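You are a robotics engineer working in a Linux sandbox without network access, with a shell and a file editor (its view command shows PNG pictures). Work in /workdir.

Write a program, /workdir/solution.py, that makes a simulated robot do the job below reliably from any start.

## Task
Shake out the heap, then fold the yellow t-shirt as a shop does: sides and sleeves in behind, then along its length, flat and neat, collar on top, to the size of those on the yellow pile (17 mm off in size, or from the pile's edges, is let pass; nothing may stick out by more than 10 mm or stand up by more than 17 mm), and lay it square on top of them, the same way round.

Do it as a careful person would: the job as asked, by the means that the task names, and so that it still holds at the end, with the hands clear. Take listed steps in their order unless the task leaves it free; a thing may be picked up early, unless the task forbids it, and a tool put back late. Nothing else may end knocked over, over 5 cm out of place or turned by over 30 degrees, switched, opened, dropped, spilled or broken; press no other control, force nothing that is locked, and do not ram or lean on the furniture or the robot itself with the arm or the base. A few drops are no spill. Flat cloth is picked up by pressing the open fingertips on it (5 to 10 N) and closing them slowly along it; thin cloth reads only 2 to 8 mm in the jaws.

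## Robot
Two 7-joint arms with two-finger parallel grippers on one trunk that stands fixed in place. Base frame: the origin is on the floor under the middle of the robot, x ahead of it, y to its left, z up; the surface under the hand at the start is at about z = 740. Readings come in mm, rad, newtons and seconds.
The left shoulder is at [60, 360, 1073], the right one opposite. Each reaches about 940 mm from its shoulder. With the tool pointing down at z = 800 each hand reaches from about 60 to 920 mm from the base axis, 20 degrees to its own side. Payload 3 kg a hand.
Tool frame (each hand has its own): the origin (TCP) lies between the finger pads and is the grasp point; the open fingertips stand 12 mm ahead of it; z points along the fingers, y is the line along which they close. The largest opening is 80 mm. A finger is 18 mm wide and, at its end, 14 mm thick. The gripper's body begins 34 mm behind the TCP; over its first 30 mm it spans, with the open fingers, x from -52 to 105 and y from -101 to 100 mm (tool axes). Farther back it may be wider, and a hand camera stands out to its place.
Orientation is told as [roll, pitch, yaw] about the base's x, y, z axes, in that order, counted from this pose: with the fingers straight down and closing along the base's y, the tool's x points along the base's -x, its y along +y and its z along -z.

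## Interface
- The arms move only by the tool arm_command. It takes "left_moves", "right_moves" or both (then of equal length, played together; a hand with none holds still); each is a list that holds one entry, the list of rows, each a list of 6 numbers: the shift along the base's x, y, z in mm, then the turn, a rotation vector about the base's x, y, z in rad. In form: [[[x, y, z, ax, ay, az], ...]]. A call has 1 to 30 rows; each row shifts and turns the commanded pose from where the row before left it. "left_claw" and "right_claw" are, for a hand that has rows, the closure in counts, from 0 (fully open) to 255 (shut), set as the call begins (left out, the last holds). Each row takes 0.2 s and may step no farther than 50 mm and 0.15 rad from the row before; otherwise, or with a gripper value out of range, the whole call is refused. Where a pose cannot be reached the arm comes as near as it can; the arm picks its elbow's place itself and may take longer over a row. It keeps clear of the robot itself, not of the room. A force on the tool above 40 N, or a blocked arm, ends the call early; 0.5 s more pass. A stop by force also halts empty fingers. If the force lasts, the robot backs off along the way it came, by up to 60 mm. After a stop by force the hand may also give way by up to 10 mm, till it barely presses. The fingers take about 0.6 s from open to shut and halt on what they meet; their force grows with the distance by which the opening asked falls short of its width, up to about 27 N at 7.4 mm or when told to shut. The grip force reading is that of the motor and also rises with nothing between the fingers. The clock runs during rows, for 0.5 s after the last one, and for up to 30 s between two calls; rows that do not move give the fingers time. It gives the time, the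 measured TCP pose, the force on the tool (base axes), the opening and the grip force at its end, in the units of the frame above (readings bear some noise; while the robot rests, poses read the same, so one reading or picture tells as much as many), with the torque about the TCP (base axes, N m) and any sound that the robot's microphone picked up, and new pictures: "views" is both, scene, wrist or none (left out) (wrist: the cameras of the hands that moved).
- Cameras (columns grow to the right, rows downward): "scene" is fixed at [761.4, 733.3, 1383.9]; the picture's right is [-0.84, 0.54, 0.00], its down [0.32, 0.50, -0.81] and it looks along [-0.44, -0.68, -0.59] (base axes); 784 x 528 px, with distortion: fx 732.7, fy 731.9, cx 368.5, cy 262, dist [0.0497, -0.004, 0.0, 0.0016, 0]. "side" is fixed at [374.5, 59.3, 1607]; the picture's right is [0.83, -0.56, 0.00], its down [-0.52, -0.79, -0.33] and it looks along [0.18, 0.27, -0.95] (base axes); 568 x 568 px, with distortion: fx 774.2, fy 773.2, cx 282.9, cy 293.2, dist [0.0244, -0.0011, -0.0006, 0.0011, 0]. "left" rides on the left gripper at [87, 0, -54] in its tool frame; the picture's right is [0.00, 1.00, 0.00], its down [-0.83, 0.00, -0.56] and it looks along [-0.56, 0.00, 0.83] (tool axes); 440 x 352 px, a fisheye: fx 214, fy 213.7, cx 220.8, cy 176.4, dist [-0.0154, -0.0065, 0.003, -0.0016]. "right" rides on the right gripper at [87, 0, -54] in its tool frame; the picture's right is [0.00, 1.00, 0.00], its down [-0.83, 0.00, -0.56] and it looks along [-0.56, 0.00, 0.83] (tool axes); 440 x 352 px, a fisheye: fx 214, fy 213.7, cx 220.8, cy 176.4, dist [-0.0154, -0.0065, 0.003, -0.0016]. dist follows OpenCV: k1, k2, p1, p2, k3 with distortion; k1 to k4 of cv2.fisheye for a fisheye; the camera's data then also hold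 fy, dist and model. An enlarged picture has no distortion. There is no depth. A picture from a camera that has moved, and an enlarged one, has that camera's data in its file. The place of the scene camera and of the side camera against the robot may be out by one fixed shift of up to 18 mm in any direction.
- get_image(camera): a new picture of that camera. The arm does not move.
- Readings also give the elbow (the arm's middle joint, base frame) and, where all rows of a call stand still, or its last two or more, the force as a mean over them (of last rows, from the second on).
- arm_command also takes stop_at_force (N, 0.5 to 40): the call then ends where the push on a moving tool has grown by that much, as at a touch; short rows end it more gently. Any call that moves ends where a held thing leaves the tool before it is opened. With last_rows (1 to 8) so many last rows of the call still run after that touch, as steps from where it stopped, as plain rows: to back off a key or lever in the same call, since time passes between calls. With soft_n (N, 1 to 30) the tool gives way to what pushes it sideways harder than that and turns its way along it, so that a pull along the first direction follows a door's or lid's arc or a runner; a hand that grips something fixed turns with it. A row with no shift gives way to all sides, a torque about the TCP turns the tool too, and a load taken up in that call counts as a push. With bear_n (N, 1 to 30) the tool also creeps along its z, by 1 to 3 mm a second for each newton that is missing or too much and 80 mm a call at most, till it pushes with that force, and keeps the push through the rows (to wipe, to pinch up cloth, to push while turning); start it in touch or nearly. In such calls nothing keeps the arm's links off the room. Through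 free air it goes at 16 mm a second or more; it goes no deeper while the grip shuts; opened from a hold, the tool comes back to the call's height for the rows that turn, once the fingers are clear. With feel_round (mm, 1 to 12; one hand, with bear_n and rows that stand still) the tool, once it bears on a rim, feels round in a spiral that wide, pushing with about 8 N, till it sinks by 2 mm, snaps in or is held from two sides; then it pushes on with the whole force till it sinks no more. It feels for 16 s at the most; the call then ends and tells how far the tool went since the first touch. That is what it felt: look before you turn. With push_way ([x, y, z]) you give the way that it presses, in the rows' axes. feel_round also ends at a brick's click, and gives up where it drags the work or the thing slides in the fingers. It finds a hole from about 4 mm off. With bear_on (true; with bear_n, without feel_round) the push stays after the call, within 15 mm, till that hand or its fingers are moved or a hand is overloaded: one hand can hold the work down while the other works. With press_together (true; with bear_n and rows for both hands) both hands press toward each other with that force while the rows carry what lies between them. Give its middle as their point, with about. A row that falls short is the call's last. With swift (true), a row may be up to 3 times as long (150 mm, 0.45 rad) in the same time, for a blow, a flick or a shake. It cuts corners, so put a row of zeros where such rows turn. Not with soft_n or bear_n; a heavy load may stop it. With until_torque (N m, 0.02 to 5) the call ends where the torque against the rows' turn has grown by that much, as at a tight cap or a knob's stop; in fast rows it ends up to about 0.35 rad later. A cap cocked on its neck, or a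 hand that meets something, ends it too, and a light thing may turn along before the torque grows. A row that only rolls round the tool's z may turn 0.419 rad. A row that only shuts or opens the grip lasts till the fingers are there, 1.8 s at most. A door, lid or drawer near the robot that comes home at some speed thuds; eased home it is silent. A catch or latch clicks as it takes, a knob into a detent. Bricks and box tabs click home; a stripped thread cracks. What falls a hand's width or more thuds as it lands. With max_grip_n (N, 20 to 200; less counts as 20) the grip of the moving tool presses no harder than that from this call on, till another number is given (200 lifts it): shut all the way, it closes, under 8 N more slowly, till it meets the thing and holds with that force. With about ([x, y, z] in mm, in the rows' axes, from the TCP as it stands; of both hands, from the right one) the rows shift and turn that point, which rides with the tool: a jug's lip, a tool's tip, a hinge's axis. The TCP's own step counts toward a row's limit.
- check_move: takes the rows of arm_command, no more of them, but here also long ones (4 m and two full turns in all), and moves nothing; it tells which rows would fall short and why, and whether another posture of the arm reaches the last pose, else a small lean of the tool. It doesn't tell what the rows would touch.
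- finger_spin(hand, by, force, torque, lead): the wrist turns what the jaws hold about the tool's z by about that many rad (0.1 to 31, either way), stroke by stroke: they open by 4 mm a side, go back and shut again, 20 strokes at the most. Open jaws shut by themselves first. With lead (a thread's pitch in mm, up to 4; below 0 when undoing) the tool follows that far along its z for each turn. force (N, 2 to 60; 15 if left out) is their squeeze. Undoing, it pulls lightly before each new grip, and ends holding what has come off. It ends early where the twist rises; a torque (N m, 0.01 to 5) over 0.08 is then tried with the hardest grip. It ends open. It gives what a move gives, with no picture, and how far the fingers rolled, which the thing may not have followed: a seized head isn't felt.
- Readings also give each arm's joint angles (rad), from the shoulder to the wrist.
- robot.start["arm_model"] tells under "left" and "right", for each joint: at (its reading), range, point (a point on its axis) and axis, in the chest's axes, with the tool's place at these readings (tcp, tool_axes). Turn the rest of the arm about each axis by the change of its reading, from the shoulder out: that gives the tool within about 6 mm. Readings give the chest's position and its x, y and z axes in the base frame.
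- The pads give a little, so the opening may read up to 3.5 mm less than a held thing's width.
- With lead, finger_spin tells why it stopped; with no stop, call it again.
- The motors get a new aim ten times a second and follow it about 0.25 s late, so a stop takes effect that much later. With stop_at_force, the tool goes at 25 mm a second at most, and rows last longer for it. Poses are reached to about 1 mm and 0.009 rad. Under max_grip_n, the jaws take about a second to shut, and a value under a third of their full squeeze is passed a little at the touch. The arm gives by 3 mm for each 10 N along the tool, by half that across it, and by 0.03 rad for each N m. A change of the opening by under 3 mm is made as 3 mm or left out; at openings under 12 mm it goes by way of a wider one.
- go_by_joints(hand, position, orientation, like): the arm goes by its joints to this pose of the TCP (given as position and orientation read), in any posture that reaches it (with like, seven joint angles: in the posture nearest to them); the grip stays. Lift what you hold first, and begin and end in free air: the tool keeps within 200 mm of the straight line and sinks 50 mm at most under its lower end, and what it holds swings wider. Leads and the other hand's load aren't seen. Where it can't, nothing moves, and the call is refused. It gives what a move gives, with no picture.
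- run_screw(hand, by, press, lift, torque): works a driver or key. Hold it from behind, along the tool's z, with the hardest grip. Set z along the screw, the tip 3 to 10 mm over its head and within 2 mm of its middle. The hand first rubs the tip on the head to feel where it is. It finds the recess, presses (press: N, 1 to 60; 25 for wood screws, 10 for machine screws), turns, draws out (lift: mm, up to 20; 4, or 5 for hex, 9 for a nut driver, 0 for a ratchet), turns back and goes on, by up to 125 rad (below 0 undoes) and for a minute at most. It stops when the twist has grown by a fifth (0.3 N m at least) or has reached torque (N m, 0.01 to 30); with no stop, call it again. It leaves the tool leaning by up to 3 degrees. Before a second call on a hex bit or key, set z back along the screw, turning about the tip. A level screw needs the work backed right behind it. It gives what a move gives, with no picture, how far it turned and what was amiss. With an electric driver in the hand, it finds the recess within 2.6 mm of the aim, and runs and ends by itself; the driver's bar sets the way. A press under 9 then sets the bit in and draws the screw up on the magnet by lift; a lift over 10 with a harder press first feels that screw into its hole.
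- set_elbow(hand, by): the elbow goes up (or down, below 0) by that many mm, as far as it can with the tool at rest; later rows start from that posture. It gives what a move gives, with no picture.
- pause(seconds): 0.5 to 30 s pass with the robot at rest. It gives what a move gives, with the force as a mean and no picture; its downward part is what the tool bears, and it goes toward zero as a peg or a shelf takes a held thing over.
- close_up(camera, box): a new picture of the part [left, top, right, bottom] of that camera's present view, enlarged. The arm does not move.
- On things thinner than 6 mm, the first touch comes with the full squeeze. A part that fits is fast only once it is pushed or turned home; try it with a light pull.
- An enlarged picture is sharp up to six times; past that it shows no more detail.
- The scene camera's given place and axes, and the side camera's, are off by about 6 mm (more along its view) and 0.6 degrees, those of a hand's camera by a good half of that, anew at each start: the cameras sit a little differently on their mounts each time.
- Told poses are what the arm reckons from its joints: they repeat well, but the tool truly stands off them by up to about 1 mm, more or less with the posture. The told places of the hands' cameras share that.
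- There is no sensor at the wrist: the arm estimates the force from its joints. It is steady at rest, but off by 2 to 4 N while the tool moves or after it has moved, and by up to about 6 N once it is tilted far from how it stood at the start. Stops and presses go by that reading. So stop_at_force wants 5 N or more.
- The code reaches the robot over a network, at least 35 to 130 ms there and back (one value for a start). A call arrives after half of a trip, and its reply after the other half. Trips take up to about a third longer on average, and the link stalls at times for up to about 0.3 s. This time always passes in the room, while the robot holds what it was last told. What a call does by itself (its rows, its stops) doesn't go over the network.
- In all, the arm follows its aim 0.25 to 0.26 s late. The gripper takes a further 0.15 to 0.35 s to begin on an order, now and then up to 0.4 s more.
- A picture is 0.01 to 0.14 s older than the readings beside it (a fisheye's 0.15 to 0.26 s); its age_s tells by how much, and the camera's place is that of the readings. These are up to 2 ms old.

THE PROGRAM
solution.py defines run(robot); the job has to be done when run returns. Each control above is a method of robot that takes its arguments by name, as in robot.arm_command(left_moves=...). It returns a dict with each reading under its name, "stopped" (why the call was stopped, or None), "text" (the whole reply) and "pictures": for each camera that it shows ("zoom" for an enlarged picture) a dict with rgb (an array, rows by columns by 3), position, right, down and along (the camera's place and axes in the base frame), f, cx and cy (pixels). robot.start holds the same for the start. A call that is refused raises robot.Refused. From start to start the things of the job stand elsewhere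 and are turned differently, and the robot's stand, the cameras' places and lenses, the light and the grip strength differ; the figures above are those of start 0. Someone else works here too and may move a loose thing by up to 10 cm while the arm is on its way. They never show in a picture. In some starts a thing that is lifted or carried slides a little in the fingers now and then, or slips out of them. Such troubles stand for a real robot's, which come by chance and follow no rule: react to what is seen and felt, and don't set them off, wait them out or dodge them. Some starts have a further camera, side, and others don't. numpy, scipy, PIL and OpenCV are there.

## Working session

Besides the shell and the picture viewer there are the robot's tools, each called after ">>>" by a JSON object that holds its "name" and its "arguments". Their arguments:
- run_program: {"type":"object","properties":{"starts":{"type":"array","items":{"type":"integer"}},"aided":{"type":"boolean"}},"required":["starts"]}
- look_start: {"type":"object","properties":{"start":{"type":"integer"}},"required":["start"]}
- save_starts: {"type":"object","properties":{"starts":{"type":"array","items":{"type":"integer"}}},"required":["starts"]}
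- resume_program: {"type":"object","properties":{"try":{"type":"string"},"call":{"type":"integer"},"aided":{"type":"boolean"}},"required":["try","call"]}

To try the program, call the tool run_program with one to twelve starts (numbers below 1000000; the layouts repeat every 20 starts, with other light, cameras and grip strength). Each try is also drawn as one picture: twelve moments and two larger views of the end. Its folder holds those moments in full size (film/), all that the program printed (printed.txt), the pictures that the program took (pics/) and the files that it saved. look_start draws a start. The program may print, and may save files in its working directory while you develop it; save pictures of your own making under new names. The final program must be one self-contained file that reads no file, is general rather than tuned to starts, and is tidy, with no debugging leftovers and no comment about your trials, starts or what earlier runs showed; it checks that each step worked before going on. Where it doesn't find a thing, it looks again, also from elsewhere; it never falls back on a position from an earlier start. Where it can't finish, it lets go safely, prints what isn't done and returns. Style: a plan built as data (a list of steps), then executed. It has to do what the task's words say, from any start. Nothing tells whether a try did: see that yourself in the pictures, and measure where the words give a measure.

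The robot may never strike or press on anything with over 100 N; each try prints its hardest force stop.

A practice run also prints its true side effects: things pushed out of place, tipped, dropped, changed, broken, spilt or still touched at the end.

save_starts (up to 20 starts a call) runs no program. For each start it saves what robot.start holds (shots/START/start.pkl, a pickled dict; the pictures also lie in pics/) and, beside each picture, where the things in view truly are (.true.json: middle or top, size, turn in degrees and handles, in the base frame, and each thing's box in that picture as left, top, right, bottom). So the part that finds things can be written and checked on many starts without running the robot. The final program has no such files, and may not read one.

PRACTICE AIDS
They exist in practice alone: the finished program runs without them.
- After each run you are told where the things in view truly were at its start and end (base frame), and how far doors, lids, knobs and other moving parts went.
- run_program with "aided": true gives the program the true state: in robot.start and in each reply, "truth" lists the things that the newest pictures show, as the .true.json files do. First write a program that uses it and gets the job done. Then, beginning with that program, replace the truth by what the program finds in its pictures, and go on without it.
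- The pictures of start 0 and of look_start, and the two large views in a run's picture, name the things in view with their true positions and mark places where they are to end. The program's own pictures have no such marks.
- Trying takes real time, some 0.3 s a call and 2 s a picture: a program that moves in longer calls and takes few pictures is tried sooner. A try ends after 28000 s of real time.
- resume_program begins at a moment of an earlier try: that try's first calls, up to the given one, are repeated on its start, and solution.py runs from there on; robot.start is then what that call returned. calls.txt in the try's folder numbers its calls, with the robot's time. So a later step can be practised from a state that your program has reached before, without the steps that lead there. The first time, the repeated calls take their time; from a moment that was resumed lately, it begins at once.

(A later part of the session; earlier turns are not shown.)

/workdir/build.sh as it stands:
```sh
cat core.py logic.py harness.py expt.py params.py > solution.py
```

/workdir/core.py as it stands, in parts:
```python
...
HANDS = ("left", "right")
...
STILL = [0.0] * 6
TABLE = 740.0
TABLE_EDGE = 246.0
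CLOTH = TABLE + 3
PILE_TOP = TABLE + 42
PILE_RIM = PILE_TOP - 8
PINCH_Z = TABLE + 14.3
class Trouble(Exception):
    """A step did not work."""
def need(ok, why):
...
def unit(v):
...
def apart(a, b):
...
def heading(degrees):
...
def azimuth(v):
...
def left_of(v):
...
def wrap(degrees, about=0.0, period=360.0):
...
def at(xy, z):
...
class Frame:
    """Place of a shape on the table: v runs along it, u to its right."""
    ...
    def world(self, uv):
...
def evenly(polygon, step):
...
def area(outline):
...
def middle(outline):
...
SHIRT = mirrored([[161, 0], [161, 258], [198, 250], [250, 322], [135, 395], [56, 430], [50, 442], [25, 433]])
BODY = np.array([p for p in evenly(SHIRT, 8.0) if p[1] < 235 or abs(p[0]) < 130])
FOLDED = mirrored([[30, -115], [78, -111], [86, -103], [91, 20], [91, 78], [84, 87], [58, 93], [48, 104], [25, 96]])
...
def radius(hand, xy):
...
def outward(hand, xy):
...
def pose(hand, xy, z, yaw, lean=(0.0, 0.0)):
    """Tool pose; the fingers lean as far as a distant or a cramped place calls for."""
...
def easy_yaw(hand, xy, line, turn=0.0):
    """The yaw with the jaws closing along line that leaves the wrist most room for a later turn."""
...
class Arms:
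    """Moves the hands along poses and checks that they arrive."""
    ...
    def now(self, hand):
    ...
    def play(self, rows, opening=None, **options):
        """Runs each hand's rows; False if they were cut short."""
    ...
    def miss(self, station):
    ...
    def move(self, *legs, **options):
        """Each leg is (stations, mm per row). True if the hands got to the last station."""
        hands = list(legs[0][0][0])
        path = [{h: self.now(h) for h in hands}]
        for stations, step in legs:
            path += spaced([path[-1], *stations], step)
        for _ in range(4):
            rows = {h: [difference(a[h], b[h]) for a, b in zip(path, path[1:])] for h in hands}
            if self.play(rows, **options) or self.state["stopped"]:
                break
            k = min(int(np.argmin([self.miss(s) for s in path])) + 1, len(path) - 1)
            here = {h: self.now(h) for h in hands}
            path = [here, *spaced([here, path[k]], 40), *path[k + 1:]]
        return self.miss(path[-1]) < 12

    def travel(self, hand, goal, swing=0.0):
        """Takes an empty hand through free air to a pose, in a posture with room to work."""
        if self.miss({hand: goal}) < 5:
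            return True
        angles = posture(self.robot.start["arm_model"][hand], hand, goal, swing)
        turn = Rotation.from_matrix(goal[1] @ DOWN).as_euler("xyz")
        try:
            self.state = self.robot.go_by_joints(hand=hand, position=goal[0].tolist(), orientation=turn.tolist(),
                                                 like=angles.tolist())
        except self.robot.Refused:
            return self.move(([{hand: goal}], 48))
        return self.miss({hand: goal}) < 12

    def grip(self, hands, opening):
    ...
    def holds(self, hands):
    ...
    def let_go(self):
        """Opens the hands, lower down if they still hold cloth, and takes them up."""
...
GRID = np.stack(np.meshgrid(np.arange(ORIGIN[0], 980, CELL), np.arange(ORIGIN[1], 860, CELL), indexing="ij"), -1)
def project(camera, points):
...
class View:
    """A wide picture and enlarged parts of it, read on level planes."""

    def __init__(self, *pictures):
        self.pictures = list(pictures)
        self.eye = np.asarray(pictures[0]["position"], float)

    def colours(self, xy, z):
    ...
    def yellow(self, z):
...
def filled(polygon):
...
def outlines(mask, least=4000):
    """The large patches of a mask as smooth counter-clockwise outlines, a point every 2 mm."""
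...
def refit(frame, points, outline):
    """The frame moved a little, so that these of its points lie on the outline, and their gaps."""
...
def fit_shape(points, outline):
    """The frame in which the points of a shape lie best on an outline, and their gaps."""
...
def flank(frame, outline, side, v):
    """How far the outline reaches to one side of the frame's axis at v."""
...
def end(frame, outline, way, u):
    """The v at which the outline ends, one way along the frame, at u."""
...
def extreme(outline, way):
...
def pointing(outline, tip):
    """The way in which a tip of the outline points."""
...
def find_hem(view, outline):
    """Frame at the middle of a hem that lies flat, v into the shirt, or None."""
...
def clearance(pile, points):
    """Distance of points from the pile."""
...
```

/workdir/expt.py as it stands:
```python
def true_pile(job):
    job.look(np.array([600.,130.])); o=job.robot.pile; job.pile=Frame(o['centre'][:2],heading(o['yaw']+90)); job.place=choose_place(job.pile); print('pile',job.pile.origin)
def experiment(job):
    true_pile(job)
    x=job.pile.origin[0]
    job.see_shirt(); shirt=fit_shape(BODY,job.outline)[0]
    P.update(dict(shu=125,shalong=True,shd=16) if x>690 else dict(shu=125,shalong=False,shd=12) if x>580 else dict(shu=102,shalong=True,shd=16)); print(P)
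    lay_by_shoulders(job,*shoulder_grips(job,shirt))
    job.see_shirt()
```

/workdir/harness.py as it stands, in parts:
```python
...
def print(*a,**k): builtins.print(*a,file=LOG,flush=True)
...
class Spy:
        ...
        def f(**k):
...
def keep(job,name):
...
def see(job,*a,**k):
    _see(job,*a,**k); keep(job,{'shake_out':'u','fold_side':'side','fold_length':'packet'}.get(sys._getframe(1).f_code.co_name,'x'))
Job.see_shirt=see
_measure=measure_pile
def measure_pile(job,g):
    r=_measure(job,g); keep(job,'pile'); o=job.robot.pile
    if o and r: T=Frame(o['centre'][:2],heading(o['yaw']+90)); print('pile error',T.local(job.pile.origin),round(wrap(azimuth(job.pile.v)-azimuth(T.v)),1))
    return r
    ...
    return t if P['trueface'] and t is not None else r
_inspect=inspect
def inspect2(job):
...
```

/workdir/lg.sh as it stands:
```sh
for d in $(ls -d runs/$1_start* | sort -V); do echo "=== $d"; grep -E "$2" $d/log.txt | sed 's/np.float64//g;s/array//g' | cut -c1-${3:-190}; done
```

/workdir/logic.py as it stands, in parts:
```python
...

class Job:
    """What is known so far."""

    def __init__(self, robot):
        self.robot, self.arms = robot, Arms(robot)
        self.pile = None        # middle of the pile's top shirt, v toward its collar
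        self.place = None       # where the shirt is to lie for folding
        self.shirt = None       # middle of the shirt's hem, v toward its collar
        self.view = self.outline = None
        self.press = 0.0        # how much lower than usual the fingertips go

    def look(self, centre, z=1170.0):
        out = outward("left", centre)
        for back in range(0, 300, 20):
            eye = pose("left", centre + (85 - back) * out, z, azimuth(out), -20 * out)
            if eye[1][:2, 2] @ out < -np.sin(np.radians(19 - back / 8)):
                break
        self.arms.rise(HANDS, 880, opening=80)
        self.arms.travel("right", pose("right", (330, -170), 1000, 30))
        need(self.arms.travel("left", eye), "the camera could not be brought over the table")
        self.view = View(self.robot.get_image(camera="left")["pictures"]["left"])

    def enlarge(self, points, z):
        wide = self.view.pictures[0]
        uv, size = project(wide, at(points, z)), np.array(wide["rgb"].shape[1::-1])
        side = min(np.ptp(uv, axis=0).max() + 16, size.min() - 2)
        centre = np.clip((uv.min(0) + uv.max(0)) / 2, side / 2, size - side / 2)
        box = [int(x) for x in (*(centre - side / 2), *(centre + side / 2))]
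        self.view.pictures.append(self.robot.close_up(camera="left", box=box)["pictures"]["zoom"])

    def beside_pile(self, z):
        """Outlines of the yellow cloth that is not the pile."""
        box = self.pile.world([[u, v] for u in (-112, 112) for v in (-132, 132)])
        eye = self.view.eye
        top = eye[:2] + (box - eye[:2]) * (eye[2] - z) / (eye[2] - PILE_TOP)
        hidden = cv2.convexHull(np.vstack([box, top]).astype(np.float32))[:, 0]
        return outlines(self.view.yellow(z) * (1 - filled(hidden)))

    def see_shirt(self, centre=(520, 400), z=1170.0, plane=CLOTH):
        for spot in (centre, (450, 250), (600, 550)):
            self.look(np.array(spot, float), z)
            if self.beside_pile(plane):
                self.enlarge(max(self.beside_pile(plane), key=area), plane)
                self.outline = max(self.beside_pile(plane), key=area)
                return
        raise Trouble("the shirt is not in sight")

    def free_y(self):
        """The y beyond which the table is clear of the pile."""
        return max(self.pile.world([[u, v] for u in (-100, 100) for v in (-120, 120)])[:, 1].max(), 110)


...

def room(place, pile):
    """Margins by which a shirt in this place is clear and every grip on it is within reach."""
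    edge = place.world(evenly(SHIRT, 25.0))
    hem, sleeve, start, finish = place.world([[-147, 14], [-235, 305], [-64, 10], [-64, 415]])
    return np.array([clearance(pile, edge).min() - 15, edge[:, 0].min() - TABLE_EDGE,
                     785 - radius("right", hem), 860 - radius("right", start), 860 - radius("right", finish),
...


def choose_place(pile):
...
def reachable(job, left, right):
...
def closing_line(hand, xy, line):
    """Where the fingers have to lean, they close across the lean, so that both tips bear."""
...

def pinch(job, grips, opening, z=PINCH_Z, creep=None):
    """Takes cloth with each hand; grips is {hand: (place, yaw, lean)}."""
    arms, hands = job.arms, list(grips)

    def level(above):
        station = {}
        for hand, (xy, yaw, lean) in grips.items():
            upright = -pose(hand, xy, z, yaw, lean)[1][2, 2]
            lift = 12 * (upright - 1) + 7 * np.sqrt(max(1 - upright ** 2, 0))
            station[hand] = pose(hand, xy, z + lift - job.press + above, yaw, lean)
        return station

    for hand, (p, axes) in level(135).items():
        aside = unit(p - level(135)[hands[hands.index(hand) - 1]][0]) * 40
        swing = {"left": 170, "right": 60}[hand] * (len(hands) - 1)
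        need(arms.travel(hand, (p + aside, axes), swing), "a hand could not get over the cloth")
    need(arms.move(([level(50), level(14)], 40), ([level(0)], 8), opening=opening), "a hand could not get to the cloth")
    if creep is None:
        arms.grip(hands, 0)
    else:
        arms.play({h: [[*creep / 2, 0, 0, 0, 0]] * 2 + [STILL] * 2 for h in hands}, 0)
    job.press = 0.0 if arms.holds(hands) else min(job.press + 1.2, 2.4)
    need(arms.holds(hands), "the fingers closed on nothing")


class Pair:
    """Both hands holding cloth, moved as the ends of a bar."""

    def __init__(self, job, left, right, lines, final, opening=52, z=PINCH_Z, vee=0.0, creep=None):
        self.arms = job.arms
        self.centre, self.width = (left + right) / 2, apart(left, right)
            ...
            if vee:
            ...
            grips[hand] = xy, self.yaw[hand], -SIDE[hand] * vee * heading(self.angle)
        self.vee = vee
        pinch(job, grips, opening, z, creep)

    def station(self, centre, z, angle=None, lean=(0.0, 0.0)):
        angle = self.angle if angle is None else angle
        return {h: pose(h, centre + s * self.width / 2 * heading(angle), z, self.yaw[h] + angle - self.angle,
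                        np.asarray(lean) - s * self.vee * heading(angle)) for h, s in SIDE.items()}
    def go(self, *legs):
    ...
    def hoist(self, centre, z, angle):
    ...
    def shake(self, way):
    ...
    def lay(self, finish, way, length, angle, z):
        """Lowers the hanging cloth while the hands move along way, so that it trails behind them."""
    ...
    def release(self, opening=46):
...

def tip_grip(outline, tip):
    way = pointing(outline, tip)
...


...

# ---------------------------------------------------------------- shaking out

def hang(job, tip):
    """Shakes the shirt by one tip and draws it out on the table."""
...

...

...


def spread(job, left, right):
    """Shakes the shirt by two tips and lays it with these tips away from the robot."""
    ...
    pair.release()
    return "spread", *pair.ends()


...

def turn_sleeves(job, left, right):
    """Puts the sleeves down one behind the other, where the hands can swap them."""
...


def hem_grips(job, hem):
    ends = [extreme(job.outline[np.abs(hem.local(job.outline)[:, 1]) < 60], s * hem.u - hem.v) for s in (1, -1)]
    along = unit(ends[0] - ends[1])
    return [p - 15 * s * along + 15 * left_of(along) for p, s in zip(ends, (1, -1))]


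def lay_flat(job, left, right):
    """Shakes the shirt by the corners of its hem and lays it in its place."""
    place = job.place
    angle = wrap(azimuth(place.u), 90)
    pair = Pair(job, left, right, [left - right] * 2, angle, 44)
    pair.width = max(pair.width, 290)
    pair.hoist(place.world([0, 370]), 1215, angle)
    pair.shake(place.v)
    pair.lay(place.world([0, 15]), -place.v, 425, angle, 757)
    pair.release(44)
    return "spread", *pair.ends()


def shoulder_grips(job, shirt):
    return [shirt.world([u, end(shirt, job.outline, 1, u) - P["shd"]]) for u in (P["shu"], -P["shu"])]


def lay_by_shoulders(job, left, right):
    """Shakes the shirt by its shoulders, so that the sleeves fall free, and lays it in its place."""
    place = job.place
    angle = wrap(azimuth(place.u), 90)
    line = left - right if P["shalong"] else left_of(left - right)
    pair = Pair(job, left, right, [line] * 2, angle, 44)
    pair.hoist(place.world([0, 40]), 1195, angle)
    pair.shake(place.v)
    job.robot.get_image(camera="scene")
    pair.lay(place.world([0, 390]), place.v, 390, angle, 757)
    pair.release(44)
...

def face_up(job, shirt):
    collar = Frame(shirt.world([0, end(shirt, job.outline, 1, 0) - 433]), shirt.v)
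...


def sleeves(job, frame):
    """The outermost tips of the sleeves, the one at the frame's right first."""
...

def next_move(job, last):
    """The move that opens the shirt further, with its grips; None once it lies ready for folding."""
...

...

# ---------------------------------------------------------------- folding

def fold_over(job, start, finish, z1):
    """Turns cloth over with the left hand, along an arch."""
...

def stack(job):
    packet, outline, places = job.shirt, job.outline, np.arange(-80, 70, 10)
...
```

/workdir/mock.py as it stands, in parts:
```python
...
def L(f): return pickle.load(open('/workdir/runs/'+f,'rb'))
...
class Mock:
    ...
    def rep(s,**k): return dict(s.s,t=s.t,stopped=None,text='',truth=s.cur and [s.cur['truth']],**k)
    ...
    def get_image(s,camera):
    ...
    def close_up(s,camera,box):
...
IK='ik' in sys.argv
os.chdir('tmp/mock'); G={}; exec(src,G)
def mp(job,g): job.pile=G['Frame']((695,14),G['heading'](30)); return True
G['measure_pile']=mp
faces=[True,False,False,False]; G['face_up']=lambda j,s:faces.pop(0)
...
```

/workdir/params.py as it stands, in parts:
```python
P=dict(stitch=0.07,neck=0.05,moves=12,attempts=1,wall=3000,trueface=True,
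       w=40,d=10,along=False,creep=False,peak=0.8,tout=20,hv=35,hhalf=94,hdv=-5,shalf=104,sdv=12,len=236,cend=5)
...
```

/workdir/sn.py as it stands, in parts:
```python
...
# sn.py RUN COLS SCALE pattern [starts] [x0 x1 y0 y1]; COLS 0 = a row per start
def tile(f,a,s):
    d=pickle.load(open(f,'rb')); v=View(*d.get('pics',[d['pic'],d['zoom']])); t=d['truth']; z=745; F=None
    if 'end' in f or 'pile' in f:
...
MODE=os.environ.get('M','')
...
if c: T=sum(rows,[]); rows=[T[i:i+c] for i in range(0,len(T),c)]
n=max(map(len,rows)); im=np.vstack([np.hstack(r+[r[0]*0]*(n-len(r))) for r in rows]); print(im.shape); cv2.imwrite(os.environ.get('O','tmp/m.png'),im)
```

```bash
cd /workdir; python3 - <<'E'
s=open('logic.py').read()
def sub(a,b,new):
    global s
    i=s.index(a); j=s.index(b,i); s=s[:i]+new+s[j:]

sub('class Job:','def room(','''class Job:
    """What is known so far."""

    def __init__(self, robot):
        self.robot, self.arms = robot, Arms(robot)
        self.pile = None            # middle of the pile's top shirt, v toward its collar
        self.place = None           # where the shirt is to lie for folding
        self.shirt = None           # middle of the shirt's hem, v toward its collar
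        self.view = self.outline = None
        self.mount = np.zeros(3)    # how far the camera sits from its told place, in its own axes
        self.misses = 0             # pinches in a row that closed on nothing

    def look(self, centre, z=1170.0, turned=False):
        """Takes a picture from straight above a place."""
        out, way = outward("left", centre), -1 if turned else 1
        for back in range(0, 300, 20):
            eye = pose("left", centre + (85 * way - back) * out, z, azimuth(out) - 180 * turned, -20 * way * out)
            if turned or eye[1][:2, 2] @ out < -np.sin(np.radians(19 - back / 8)):
                break
        if min(self.arms.now(h)[0][2] for h in HANDS) < 875 or min(self.arms.state[h + "_opening"] for h in HANDS) < 70:
            self.arms.rise(HANDS, 880, opening=80)
        self.arms.travel("right", pose("right", (330, -170), 1000, 30))
        need(self.arms.travel("left", eye), "the camera could not be brought over the table")
        self.view = View(self.robot.get_image(camera="left")["pictures"]["left"], self.mount)

    def enlarge(self, points, z):
        wide = self.view.pictures[0]
        uv, size = project(wide, at(points, z)), np.array(wide["rgb"].shape[1::-1])
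        side = min(np.ptp(uv, axis=0).max() + 16, size.min() - 2)
        centre = np.clip((uv.min(0) + uv.max(0)) / 2, side / 2, size - side / 2)
        box = [int(x) for x in (*(centre - side / 2), *(centre + side / 2))]
        self.view.add(self.robot.close_up(camera="left", box=box)["pictures"]["zoom"])

    def beside_pile(self, z):
        """Outlines of the yellow cloth that is not the pile."""
        box = self.pile.world([[u, v] for u in (-112, 112) for v in (-132, 132)])
        eye = self.view.eye
        top = eye[:2] + (box - eye[:2]) * (eye[2] - z) / (eye[2] - PILE_TOP)
        hidden = cv2.convexHull(np.vstack([box, top]).astype(np.float32))[:, 0]
        return outlines(self.view.yellow(z) * (1 - filled(hidden)), 7000)

    def see_shirt(self, centre=(520, 400), z=1170.0, plane=CLOTH):
        for spot in (centre, (450, 250), (600, 550)):
            self.look(np.array(spot, float), z)
            if self.beside_pile(plane):
                self.enlarge(max(self.beside_pile(plane), key=area), plane)
                self.outline = max(self.beside_pile(plane), key=area)
                return
        raise Trouble("the shirt is not in sight")

    def free_y(self):
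        """The y beyond which the table is clear of the pile."""
        return max(self.pile.world([[u, v] for u in (-100, 100) for v in (-120, 120)])[:, 1].max(), 110)


def piles_in_view(job):
    fits = [fit_shape(evenly(FOLDED, 6.0), o) for o in outlines(job.view.yellow(PILE_RIM), 20000)]
    return sorted(((np.mean(gaps < 6), frame) for frame, gaps in fits), key=lambda f: -f[0])


def measure_pile(job, guess, turned=False):
    job.look(guess, 1080, turned)
    job.enlarge([guess + 190 * heading(a) for a in range(0, 360, 45)], PILE_RIM)
    for share, frame in piles_in_view(job):
        print("pile?", frame.origin, round(azimuth(frame.v), 1), round(share, 2))
        if share > 0.72 and apart(frame.origin, guess) < 140:
            job.pile = frame
            return True
    return False


def find_pile(job):
    if job.pile is not None:
        return
    for spot in ((600, 130), (650, -30), (520, 400)):
        job.look(np.array(spot, float))
        if any(measure_pile(job, frame.origin) for _, frame in piles_in_view(job)):
            return set_camera(job)
    raise Trouble("the pile was not found")


def set_camera(job):
    """Seen with the hand turned half round, the pile is off by as much the other way."""
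    first, axes = job.pile, job.view.axes
    if measure_pile(job, first.origin, turned=True) and apart(job.pile.origin, first.origin) < 25:
        shift = (job.pile.origin - first.origin) / 2
        job.mount = axes @ at(shift, 0)
        job.pile = Frame(first.origin + shift, first.v + job.pile.v)
        print("mount", job.mount)


''')

sub('def pinch(job','class Pair','''def pinch(job, grips, opening, z=PINCH_Z, creep=None):
    """Takes cloth with each hand; grips is {hand: (place, yaw, lean)}.

    While they close, the hands move on by creep, {hand: shift}, so that the inner finger stands still.
    """
    arms, hands = job.arms, list(grips)

    def level(above):
        station = {}
        for hand, (xy, yaw, lean) in grips.items():
            upright = -pose(hand, xy, z, yaw, lean)[1][2, 2]
            lift = 12 * (upright - 1) + 7 * np.sqrt(max(1 - upright ** 2, 0))
            station[hand] = pose(hand, xy, z + lift - 0.6 * min(job.misses, 2) + above, yaw, lean)
        return station

    for hand, (p, axes) in level(135).items():
        aside = unit(p - level(135)[hands[hands.index(hand) - 1]][0]) * 40
        swing = {"left": 170, "right": 60}[hand] * (len(hands) - 1)
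        need(arms.travel(hand, (p + aside, axes), swing), "a hand could not get over the cloth")
    arms.move(([level(50), level(14)], 40), ([level(0)], 8), opening=opening)
    need(arms.miss(level(0)) < 12, "a hand could not get to the cloth")
    if creep is None:
        arms.grip(hands, 0)
    else:
        arms.play({h: [[*creep[h] / 2, 0, 0, 0, 0]] * 2 + [STILL] * 2 for h in hands}, 0)
    job.misses = 0 if arms.holds(hands) else job.misses + 1
    need(arms.holds(hands), "the fingers closed on nothing")


''')
s=s.replace('''        self.vee = vee
        pinch(job, grips, opening, z, creep)
''','''        self.vee = vee
        pinch(job, grips, opening, z, creep and dict(zip(HANDS, creep)))
        if creep:
            left, right = left + creep[0], right + creep[1]
            self.centre, self.width = (left + right) / 2, apart(left, right)
''')

sub('def tip_grip(','# ---------------------------------------------------------------- shaking','''def tip_grip(job, tip):
    way = pointing(job.outline, tip)
    return tip - (16 + 13 * min(job.misses, 3)) * way, left_of(way)


def take_tips(job, left, right, final):
    places, lines = zip(*(tip_grip(job, tip) for tip in (left, right)))
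    return Pair(job, *places, lines, final)


def tips_reachable(job, left, right):
    return reachable(job, *(tip_grip(job, tip)[0] for tip in (left, right)))


''')

sub('def hang(','def spread(','''def draw_out(job, xy, line, z=PINCH_Z):
    """Shakes the shirt with one hand and draws it out on the table."""
    arms = job.arms
    yaw = easy_yaw("left", xy, closing_line("left", xy, line))
    pinch(job, {"left": (xy, yaw, (0, 0))}, 52, z)
    first, last = np.array([470, job.free_y() + 60]), np.array([520, job.free_y() + 480])

    def way(*points):
        return [{"left": pose("left", p, height, yaw)} for p, height in points]

    need(arms.move((way((xy, z + 145), (first + [10, 70], 1290)), 48)), "the shirt could not be lifted")
    arms.play({"left": [[0, 0, -100, 0, 0, 0], [0, 0, 100, 0, 0, 0]] * 2}, swift=True)
    need(arms.holds(["left"]), "the shirt slipped out of the hand")
    path = [(first + (last - first) * f, height) for f, height in ((0, 1190), (0.25, 1030), (0.65, 850), (1, 765))]
    need(arms.move((way(*path), 48)), "the shirt could not be laid down")
    arms.grip(["left"], 60)
    return [last]


def hang(job, tip):
    return draw_out(job, *tip_grip(job, tip))


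''')
s=s.replace('return "spread", *pair.ends()','return pair.ends()')
sub('def turn_sleeves(','def face_up(','''def hem_grips(job, hem):
    ends = [extreme(job.outline[np.abs(hem.local(job.outline)[:, 1]) < 60], s * hem.u - hem.v) for s in (1, -1)]
    along = unit(ends[0] - ends[1])
    du, dv = np.array(P["lay"][:2]) + 5 * min(job.misses, 2)
    return [p - du * s * along + dv * left_of(along) for p, s in zip(ends, (1, -1))]


def lay_flat(job, left, right):
    """Shakes the shirt by the corners of its hem and lays it in its place."""
    place = job.place
    angle = wrap(azimuth(place.u), 90)
    along = unit(left - right)
    du, dv, slant, w, creep, more = P["lay"]
    lines = [-s * np.cos(np.radians(slant)) * along + np.sin(np.radians(slant)) * left_of(along) for s in (1, -1)]
    pair = Pair(job, left, right, lines, angle, w, creep=[line * creep for line in lines] if creep else None)
    pair.width += more
    pair.hoist(place.world([0, 370]), 1215, angle)
    pair.shake(place.v)
    pair.lay(place.world([0, 15]), -place.v, 425, angle, 757)
    pair.release(50)
    return pair.ends()


def lies_flat(job):
    """Frame of the shirt if it lies spread out whole, else None."""
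    if area(job.outline) < 0.78 * area(SHIRT):
        return None
    frame, gaps = fit_shape(BODY, job.outline)
    print("flat?", frame.origin, round(azimuth(frame.v)), round(np.mean(gaps < 10), 2), round(np.mean(gaps < 18), 2))
    return frame if np.mean(gaps < 18) > 0.85 else None


''')

sub('def next_move(','# ---------------------------------------------------------------- folding','''def next_move(job, done, ends):
    """The move that opens the shirt further, with its grips; None once it lies ready for folding.

    done lists the moves since the shirt was last a heap, and ends where the last one let go.
    """
    outline, options, last = job.outline, [], done[-1] if done else None

    def either(move, tips):
        for left, right in sorted((tips, tips[::-1]), key=lambda t: t[1][1]) if tips else ():
            if tips_reachable(job, left, right):
                options.append((move, left, right))

    def farthest(point):
        free = outline[(clearance(job.pile, outline) > 20) & (outline[:, 0] > TABLE_EDGE)
                       & (np.abs(radius("left", outline) - 535) < 315)]
        need(len(free), "the shirt is out of reach")
        return free[np.argmax(apart(free, point))]

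    shirt = lies_flat(job)
    if last is lay_flat:
        if shirt is not None and face_up(job, shirt):
            return hang, sleeves(job, shirt)[1]
        if shirt is not None and room(shirt, job.pile).min() > -15:
            job.shirt = shirt
            return None
        if done[-3:] == [lay_flat, trail_hem, lay_flat]:
            return hang, farthest(job.place.world([-250, 0]))
        either(trail_hem, sleeves(job, shirt or job.place))

    hem = find_hem(job.view, outline)
    if hem is not None and reachable(job, *hem_grips(job, hem)):
        options.append((lay_flat, *hem_grips(job, hem)))
    for frame in (shirt, hem):
        if frame is not None:
            either(trail_hem, sleeves(job, frame))

    tip = farthest(middle(outline))
    if last is hang:
        first = farthest(farthest(ends[0]))
        tip = farthest(first)
        if apart(first, tip) > 300:
            either(spread, [first, tip])
    elif last is not None:
        way = unit(ends[0] - ends[1])
        held = [extreme(outline[apart(outline, p) < apart(outline, p).min() + 55], s * way)
                for p, s in zip(ends, (1, -1))]
        across = np.abs((outline - held[0]) @ left_of(way)) * (clearance(job.pile, outline) > 20)
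        tip = outline[np.argmax(across)]
        if area(outline) > 0.5 * area(SHIRT) and len(done) < 5:
            for kept in sorted(held, key=lambda p: -apart(p, tip)):
                either(trail_hem if apart(kept, tip) > 400 else spread, [kept, tip])
    return options[0] if options else (hang, tip)


def shake_out(job):
    done, ends = [], None
    for _ in range(P["moves"]):
        job.see_shirt()
        job.place = choose_place(job.pile)
        choice = next_move(job, done, ends)
        if choice is None:
            return
        move, *grips = choice
        print("MOVE", move.__name__, *grips, "area", round(area(job.outline) / area(SHIRT), 2))
        try:
            ends = move(job, *grips)
            done = [hang] if move is hang else done + [move]
        except Trouble as trouble:
            print("Trying again:", trouble)
            job.arms.let_go()
            done = done if 0 < job.misses < 3 else []
    raise Trouble("the shirt did not come to lie flat")


''')

sub('def fold_over(','def stack(','''def fold_over(job, start, finish, z1, opening):
    """Turns cloth over with the left hand, along an arch."""
    arms, way = job.arms, unit(finish - start)
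    yaw = easy_yaw("left", start, way)
    creep = way * opening / 2
    pinch(job, {"left": (start, yaw, (0, 0))}, opening, creep={"left": creep})
    job.robot.get_image(camera="left")
    start = start + creep
    height = P["peak"] * apart(start, finish) / 2
    arch = [{"left": pose("left", start + (finish - start) * (1 - np.cos(t)) / 2,
                          PINCH_Z + (z1 - PINCH_Z) * t / np.pi + height * np.sin(t), yaw, -way * P["tout"] * t / np.pi)}
            for t in np.linspace(0, np.pi, 11)[1:]]
    need(arms.move((arch, 30)) and arms.holds(["left"]), "the cloth slipped out of the hand")
    arms.play({"left": [STILL, [*(way * 12), 10, 0, 0, 0], [*(way * 5), 45, 0, 0, 0]]}, 30)


def profile(job, side, places):
    return np.array([flank(job.shirt, job.outline, side, v) for v in places])


def fold_side(job, side):
    for part in P["parts"]:
        shirt, outline = job.shirt, job.outline
        if part == "h":
            v = end(shirt, outline, -1, side * 130) + P["hv"]
            u = flank(shirt, outline, side, v) - P["hd"]
            half, rise, z1, span, aim = P["hhalf"], -5, 763, (40, 90, 140), 83
        elif part == "b":
            u = 155
            v = end(shirt, outline, 1, side * u) - 22
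            half, rise, z1, span, aim = P["bhalf"], 0, 768, (260, 310, 360), 91
        else:
            if "b" in P["parts"] and profile(job, side, np.arange(230, 390, 10)).max() < 125:
                continue
            local = shirt.local(outline)
            local = local[(local[:, 1] > 200) & (local[:, 1] < 380)]
            v = np.clip(local[np.argmax(side * local[:, 0]), 1] - 10, 280, 305)
            u = flank(shirt, outline, side, v) - P["sd"]
            half, rise, z1, span, aim = P["shalf"][side < 0], 12, 768 if side > 0 else 774, (260, 310, 360), 91
        if side < 0:
            half += np.clip(0.7 * (aim - profile(job, 1, span).mean()), -8, 8)
        print("fold", side, part, round(u), round(v), "half", round(half))
        still = shirt.local(outline)[::3]
        still = still[(side * still[:, 0] < 65) | ((part == "h") & (still[:, 1] > 410))]
        fold_over(job, shirt.world([side * u, v]), shirt.world([side * (2 * half - u), v + rise]), z1, P["w"])
        job.see_shirt(shirt.world([0, 220]), 1130)
        job.shirt = refit(shirt, still, job.outline)[0]
        print("prof", *[np.round(profile(job, s, (15, 40, 80, 120, 160, 200, 240, 280, 320, 360, 390))).astype(int)
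                        for s in (1, -1)], "moved", shirt.local(job.shirt.world([[0, 0], [0, 430]])).ravel())
    need(profile(job, side, np.arange(30, 390, 20)).max() < 140, "a side is not folded in")


def pat(job, hand, frame, places, z):
    """Presses the cloth flat with the open fingertips."""
    yaw = easy_yaw(hand, frame.world(places[0]), frame.u)
    stations = [{hand: pose(hand, frame.world(p), z + above, yaw)} for p in places for above in (42, 0, 42)]
    need(job.arms.travel(hand, pose(hand, frame.world(places[0]), z + 110, yaw)), "a hand could not get over the cloth")
    job.arms.move((stations[:1], 40), opening=56)
    for k in range(0, len(stations), 3):
        job.arms.move((stations[k:k + 1], 45), (stations[k + 1:k + 2], 16))
        job.arms.move((stations[k + 2:k + 3], 45))


def fold_length(job):
    shirt, outline, places = job.shirt, job.outline, np.arange(30, 390, 20)
    axis = np.polyfit(places, (profile(job, 1, places) - profile(job, -1, places)) / 2, 1)
    strip = Frame(shirt.world([axis[1], 0]), shirt.v + axis[0] * shirt.u)
    crease = strip.local(outline)[:, 1].max() - P["len"]
    starts = [end(strip, outline, -1, u) + d for u, d in zip((63, -63), P["ld"])]
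    left, right = strip.world([[63, starts[0]], [-63, starts[1]]])
    start = np.mean(starts)
    first, last = strip.world([0, start + 22]), strip.world([0, 2 * crease - start])
    pair = Pair(job, left, right, [strip.v] * 2, 0, 44, P["lz"], 8, [22 * strip.v] * 2)
    pair.width += 6
    arch = []
    for t in np.linspace(0, np.pi, 11)[1:]:
        pair.vee = 8 + 10 * t / np.pi
        arch.append(pair.station(first + (last - first) * (1 - np.cos(t)) / 2, 757 + 23 * t / np.pi + 140 * np.sin(t)))
    pair.go((arch, 30))
    job.arms.grip(HANDS, 36)
    off = [pair.station(last + 10 * strip.v, 792), pair.station(last + 10 * strip.v, 840)]
    pair.width += 110
    job.arms.move(([*off, pair.station(last - 30 * strip.v, 890)], 30))
    job.see_shirt(strip.world([0, crease + 110]), 1080, TABLE + 12)
    local = strip.local(job.outline)
    print("packet in strip frame", local.min(0), local.max(0), "crease", round(crease), "collar", round(crease + P["len"]))
    job.shirt = Frame(middle(job.outline), strip.v)
    print("packet", np.ptp(job.shirt.local(job.outline), axis=0), [profile(job, s, np.arange(-90, 90, 25)) for s in (1, -1)])


''')
open('logic.py','w').write(s)

c=open('core.py').read()
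c=c.replace('''    def __init__(self, *pictures):
        self.pictures = list(pictures)
        self.eye = np.asarray(pictures[0]["position"], float)
''','''    def __init__(self, picture, mount):
        self.axes = np.array([picture["right"], picture["down"], picture["along"]])
        self.eye = picture["position"] + mount @ self.axes
        self.pictures = []
        self.add(picture)

    def add(self, picture):
        self.pictures.append(dict(picture, position=self.eye))
''')
c=c.replace("        return self.miss(path[-1]) < 12\n","        return self.miss(path[-1]) < 30\n")
c=c.replace("return self.miss({hand: goal}) < 12","return self.miss({hand: goal}) < 30")
open('core.py','w').write(c)

t=open('sn.py').read()
t=t.replace("def tile(f,a,s):\n    d=pickle.load(open(f,'rb')); v=View(*d.get('pics',[d['pic'],d['zoom']]));","def mkview(ps):\n    v=View(ps[0],np.zeros(3))\n    for p in ps[1:]: v.add(p)\n    return v\ndef tile(f,a,s):\n    d=pickle.load(open(f,'rb')); v=mkview(d.get('pics',[d['pic'],d['zoom']]));")
open('sn.py','w').write(t)
E
python3 - <<'E'
import pickle,numpy as np
d=pickle.load(open('/workdir/runs/018_start0/snap_06u.pkl','rb'))
for p in d['pics']: print(p['position'],p['along'],p['f'],p['rgb'].shape)
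E
```

```text
[ 541.1  401.6 1249.4] [ 0.2475  0.0187 -0.9687] 214.0 (352, 440, 3)
[ 541.3  401.6 1249.5] [ 0.2467  0.0186 -0.9689] 311.3 (440, 440, 3)
[ 541.4  401.5 1249.2] [ 0.2457  0.0181 -0.9691] 580.9 (440, 440, 3)
```

```bash
cd /workdir; python3 - <<'E'
h=open('harness.py').read()
i=h.index('_inspect=inspect'); j=h.index('IDS=')
h=h[:i]+'''def stereo(job,frame,name,r=170,z=1060,plane=790):
    out=outward('left',frame.origin); views=[]
    for s in (1,-1):
        job.look(frame.origin+s*55*left_of(out),z); job.enlarge([frame.origin+r*heading(a) for a in range(0,360,45)],plane); views.append(job.view.pictures)
    spy=job.robot; spy.k+=1
    pickle.dump(dict(views=views,frame=(frame.origin,frame.v),truth=spy.tr,pile=spy.pile),open(f'st_{spy.k:02d}{name}.pkl','wb')); print('STEREO',name,'top',spy.tr and spy.tr['top_z'])
_inspect=inspect
def inspect2(job):
    try: _inspect(job)
    finally:
        keep(job,'end'); tr=job.robot.tr; o=job.robot.pile
        if o and tr: T=Frame(o['centre'][:2],heading(o['yaw']+90)); print('TRUE END corners',T.local(np.array(tr['corners'])[:,:2]).round().tolist(),'neck',T.local(tr['neck'][:2]),'top',tr['top_z'],'mid z',tr['centre'][2])
    stereo(job,job.pile,'end')
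def pat_end(job):
    job.arms.travel('left',pose('left',(450,450),1050,0))
    pat(job,'right',job.pile,[(40,-80),(-40,-80),(-40,-25),(40,-25),(40,25),(-40,25)],PILE_TOP+26)
def strip_look(job):
    F=Frame(job.shirt.world([0,300]),job.shirt.v); v,o=job.view,job.outline
    stereo(job,F,'strip',150,1030,755)
    if P['pat']:
        pat(job,'left',job.shirt,[(12,270),(-12,295),(12,320)],TABLE+23); stereo(job,F,'strippat',150,1030,755)
        job.see_shirt(job.shirt.world([0,220]),1130)
    else: job.view,job.outline=v,o
PLAN=PLAN[:4]+[('look',strip_look,())]+PLAN[4:-1]+[('check',inspect2,()),('pat',pat_end,()),('check',inspect2,())]
'''+h[j:]
h=h.replace("def measure_pile(job,g):\n    r=_measure(job,g)","def measure_pile(job,g,turned=False):\n    r=_measure(job,g,turned)")
h=h.replace("{'shake_out':'u','fold_side':'side','fold_length':'packet'}","{'shake_out':'u','fold_side':'side','fold_length':'packet','strip_look':'side'}")
open('harness.py','w').write(h)
m=open('mock.py').read()
m=m.replace("def mp(job,g):","def mp(job,g,turned=False):\n    job.look(g,1080,turned) if IK else 0;")
i=m.index("faces=[")
m=m[:i]+'''faces=[False]*4; G['face_up']=lambda j,s:faces.pop(0)
G['P'].update(eval(os.environ.get('V','{}'))); G['VARIANTS']={}
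R18='018_start3/snap_%s.pkl'
seq={'shake_out':[R18%x for x in('02u','03u','04u','05u','06u')],'fold_side':[R18%x for x in('07side','08side','09side','10side','10side','10side')],'fold_length':[R18%'11packet'],'strip_look':[R18%'10side'],'inspect':[R18%'13end']*3,'find_pile':[R18%'01pile']*3}
import inspect as I
def gi(s,camera):
    for f in I.stack():
        if f.function in('stereo','mp','fold_over'): break
        if f.function in seq: s.cur=L(seq[f.function].pop(0)); break
    return s.rep(pictures={camera:s.cur['pic']})
Mock.get_image=gi
G['run'](Mock(seq)); G['LOG'].close(); print(open('log.txt').read())
'''
m=m.replace("job.pile=G['Frame']((695,14),G['heading'](30))","job.pile=G['Frame'](*eval(os.environ.get('PILE','(568,-45),(1,.11)')))")
open('mock.py','w').write(m)
E
cat > params.py <<'E'
# lay: du,dv,slant,opening,creep,more
LA=(13,15,0,42,14,22); LC=(24,12,90,42,0,6); LD=(16,16,45,46,10,16)
P=dict(stitch=0.07,neck=0.05,moves=8,attempts=1,wall=2700,trueface=False,lay=LC,pat=False,
       w=42,peak=0.85,tout=20,hv=38,hd=10,hhalf=85,parts='hs',sd=10,shalf=(101,93),bhalf=92,len=226,ld=(11,15),lz=756,cend=21)
VARIANTS={13:dict(lay=LA),14:dict(lay=LC,sd=2,pat=True),15:dict(lay=LD,parts='hbs'),16:dict(lay=LA,sd=2),17:dict(lay=LC,parts='hbs',pat=True),18:dict(lay=LD,pat=True),
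 19:dict(lay=LA,parts='hbs'),7:dict(lay=LC),2:dict(lay=LD,sd=2),4:dict(lay=LC,sd=2,hv=55),9:dict(lay=LC,parts='hbs'),0:dict(lay=LA,hv=55,pat=True)}
E
echo > expt.py; sh build.sh; python3 mock.py ik 2>&1 | cut -c1-170 | grep -vE '^ \[' | head -90
```

```text
layout 0 {}
mount [0. 0. 0.]
SNAP 1 u call 10 wall 1 {'lies_open': 0.25, 'top_z': 816.0}
MOVE hang [663.8 404. ] area 0.24
SNAP 2 u call 21 wall 2 {'lies_open': 0.41, 'top_z': 789.0}
MOVE spread [521.5 600.5] [451.5 157.5] area 0.41
SNAP 3 u call 35 wall 3 {'lies_open': 0.61, 'top_z': 779.0}
MOVE spread [593.7 656.5] [337.5 364. ] area 0.6
SNAP 4 u call 49 wall 5 {'lies_open': 0.73, 'top_z': 769.0}
hem? [668.8 329.7] 161 304 [0.1 0.  0.  0. ] 0.141
MOVE lay_flat [699.  454.6] [617.5 213.3] area 0.73
SNAP 5 u call 62 wall 6 {'lies_open': 0.92, 'top_z': 771.0}
flat? [696.9 264.4] 151 0.79 0.99
fold 1 h 149 39 half 85
SNAP 6 side call 72 wall 7 {'lies_open': 0.82, 'top_z': 774.0}
prof [ 82  82  82 100 117 132 187 214 192 147 102] [146 151 154 157 159 160 163 192 203 190 148] moved [ -4.9  -3.5   3.8 426.4]
fold 1 s 204 280 half 101
SNAP 7 side call 82 wall 8 {'lies_open': 0.7, 'top_z': 772.0}
prof [83 83 82 90 92 93 90 87 84 80 78] [145 152 154 157 158 161 163 191 203 190 143] moved [ -0.3  -0.3  -0.6 429.7]
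fold -1 h 142 44 half 83
SNAP 8 side call 92 wall 8 {'lies_open': 0.61, 'top_z': 774.0}
prof [84 84 82 89 91 91 90 87 84 81 78] [ 77  81  85  97 112 127 153 190 197 170 134] moved [  7.3  -2.6  -3.3 427.3]
fold -1 s 186 305 half 97
SNAP 9 side call 102 wall 9 {'lies_open': 0.5, 'top_z': 804.0}
prof [85 84 83 90 91 92 89 87 85 81 78] [79 82 86 88 92 92 91 90 87 88 86] moved [  0.1  -0.2   0.1 429.8]
STEREO strip top 804.0
SNAP 11 packet call 120 wall 10 {'lies_open': 0.27, 'top_z': 781.0}
packet in strip frame [-94.9 232.1] [113.1 462.6] crease 204 collar 430
packet [208.  230.5] [array([ 85.3,  83. ,  81.3,  80.6,  86.7,  95. , 101.3, 106.3]), array([100.5,  98.9,  94.3,  90.7,  89.9,  88. ,  87.7,  69.9])]
final [-108.4 -143. ] [82.3 96.7]
SNAP 12 end call 136 wall 12 {'lies_open': 0.24, 'top_z': 824.0}
STEREO end top 824.0
final [-108.4 -143. ] [82.3 96.7]
SNAP 14 end call 162 wall 13 {'lies_open': 0.24, 'top_z': 824.0}
STEREO end top 824.0
```

```bash
cd /workdir; python3 - <<'E'
s=open('logic.py').read()
a=s.index("        across = np.abs((outline - held[0])"); b=s.index("        if area(outline) > 0.5 * area(SHIRT) and len")
s=s[:a]+'''        remote = np.abs((outline - held[0]) @ left_of(way))
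        remote = np.where(remote > 0.8 * remote.max(), remote + np.maximum(*(apart(outline, p) for p in held)), 0)
        tip = outline[np.argmax(remote * (clearance(job.pile, outline) > 20))]
'''+s[b:]
open('logic.py','w').write(s)
E
sed -i 's/len=226/len=232/' params.py; sh build.sh
for p in "(568,-45),(1,.11)" "(737,-64),(1,-.4)" "(737,41),(1,.55)"; do echo "== $p"; PILE="$p" V="dict(parts='hbs',pat=True,lay=(16,16,45,46,10,16))" python3 mock.py ik 2>&1 | cut -c1-170 | grep -E 'IK|MOVE|Trace|Error|Could|Trying' | head -20; done
cat > t3.py <<'E'
# replay next_move's tip choice on all saved 'spread' results
import glob,pickle,re,sys
exec(open('sn.py').read().split("MODE=os")[0]); MODE=''
T=[]
for r in sorted(glob.glob('runs/018_*')):
    L=open(r+'/log.txt').read().split('\n'); last=None
    for i,l in enumerate(L):
        if l.startswith('MOVE'): last=l.split()[1]; ends=None
        m=re.search(r'\|l \[\s*(\d+)\s+(\d+)\s+(7\d\d)\].*\|r \[\s*(\d+)\s+(\d+)',l)
        if m: ends=np.array([[float(m[1]),float(m[2])],[float(m[4]),float(m[5])]])
        if l.startswith('SNAP') and ' u ' in l and last=='spread' and ends is not None:
            f=r+'/snap_%02du.pkl'%int(l.split()[1]); d=pickle.load(open(f,'rb')); v=mkview(d['pics']); pile=Frame(*d['pile'])
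            m=v.yellow(CLOTH); m[clearance(pile,GRID)<18]=0; outline=max(outlines(m),key=area)
            way=unit(ends[0]-ends[1]); held=[extreme(outline[apart(outline,p)<apart(outline,p).min()+55],s*way) for p,s in zip(ends,(1,-1))]
            remote=np.abs((outline-held[0])@left_of(way)); remote=np.where(remote>.8*remote.max(),remote+np.maximum(*(apart(outline,p) for p in held)),0); tip=outline[np.argmax(remote)]
            im=tile(f,[230,750,100,720],2.2); px=lambda p:(int((720-p[1])/2.2),int((750-p[0])/2.2))
            cv2.circle(im,px(tip),6,(255,0,0),2); k=max(held,key=lambda p:apart(p,tip)); cv2.circle(im,px(k),6,(0,255,0),2); cv2.putText(im,'%d %.2f'%(apart(k,tip),area(outline)/area(SHIRT)),(3,30),0,.5,(255,255,255),1); T.append(im)
T+=[T[0]*0]*(-len(T)%7); cv2.imwrite('tmp/m.png',np.vstack([np.hstack(T[i:i+7]) for i in range(0,len(T),7)]))
E
python3 t3.py
```

```text
== (568,-45),(1,.11)
MOVE hang [663.8 404. ] area 0.24
MOVE spread [521.5 600.5] [451.5 157.5] area 0.41
MOVE trail_hem [593.7 656.5] [342.  272.2] area 0.6
MOVE lay_flat [697.8 463.5] [611.2 207. ] area 0.73
== (737,-64),(1,-.4)
MOVE hang [663.8 404. ] area 0.24
MOVE spread [521.5 600.5] [451.5 157.5] area 0.41
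MOVE trail_hem [593.7 656.5] [342.  272.2] area 0.6
MOVE lay_flat [697.8 463.5] [611.2 207. ] area 0.73
   IK miss 6 left [ 902.  -61. 1037.] [-18.   8.  -2.] 10.0 [-2.6 -1.3  2.7  0.5  0.7  0.7 -1.7]
   IK miss 0 left [ 887.  -55. 1019.] [-6.  3. -0.] 3.0 [-2.6 -1.3  2.7  0.4  0.7  0.8 -1.7]
== (737,41),(1,.55)
MOVE hang [ 657.5 -145.2] area 0.24
MOVE spread [521.5 600.5] [451.5 157.5] area 0.41
MOVE trail_hem [593.7 656.5] [342.  272.2] area 0.6
MOVE lay_flat [697.8 463.5] [611.2 207. ] area 0.73
   IK miss 2 right [ 901.   58. 1037.] [-16.  -8.  -1.] 10.0 [ 0.4  1.2  0.2  0.5  0.   0.7 -1.7]
   IK miss 0 right [ 887.   50. 1019.] [-5. -2. -0.] 3.0 [ 0.4  1.2  0.2  0.5  0.   0.7 -1.7]
```

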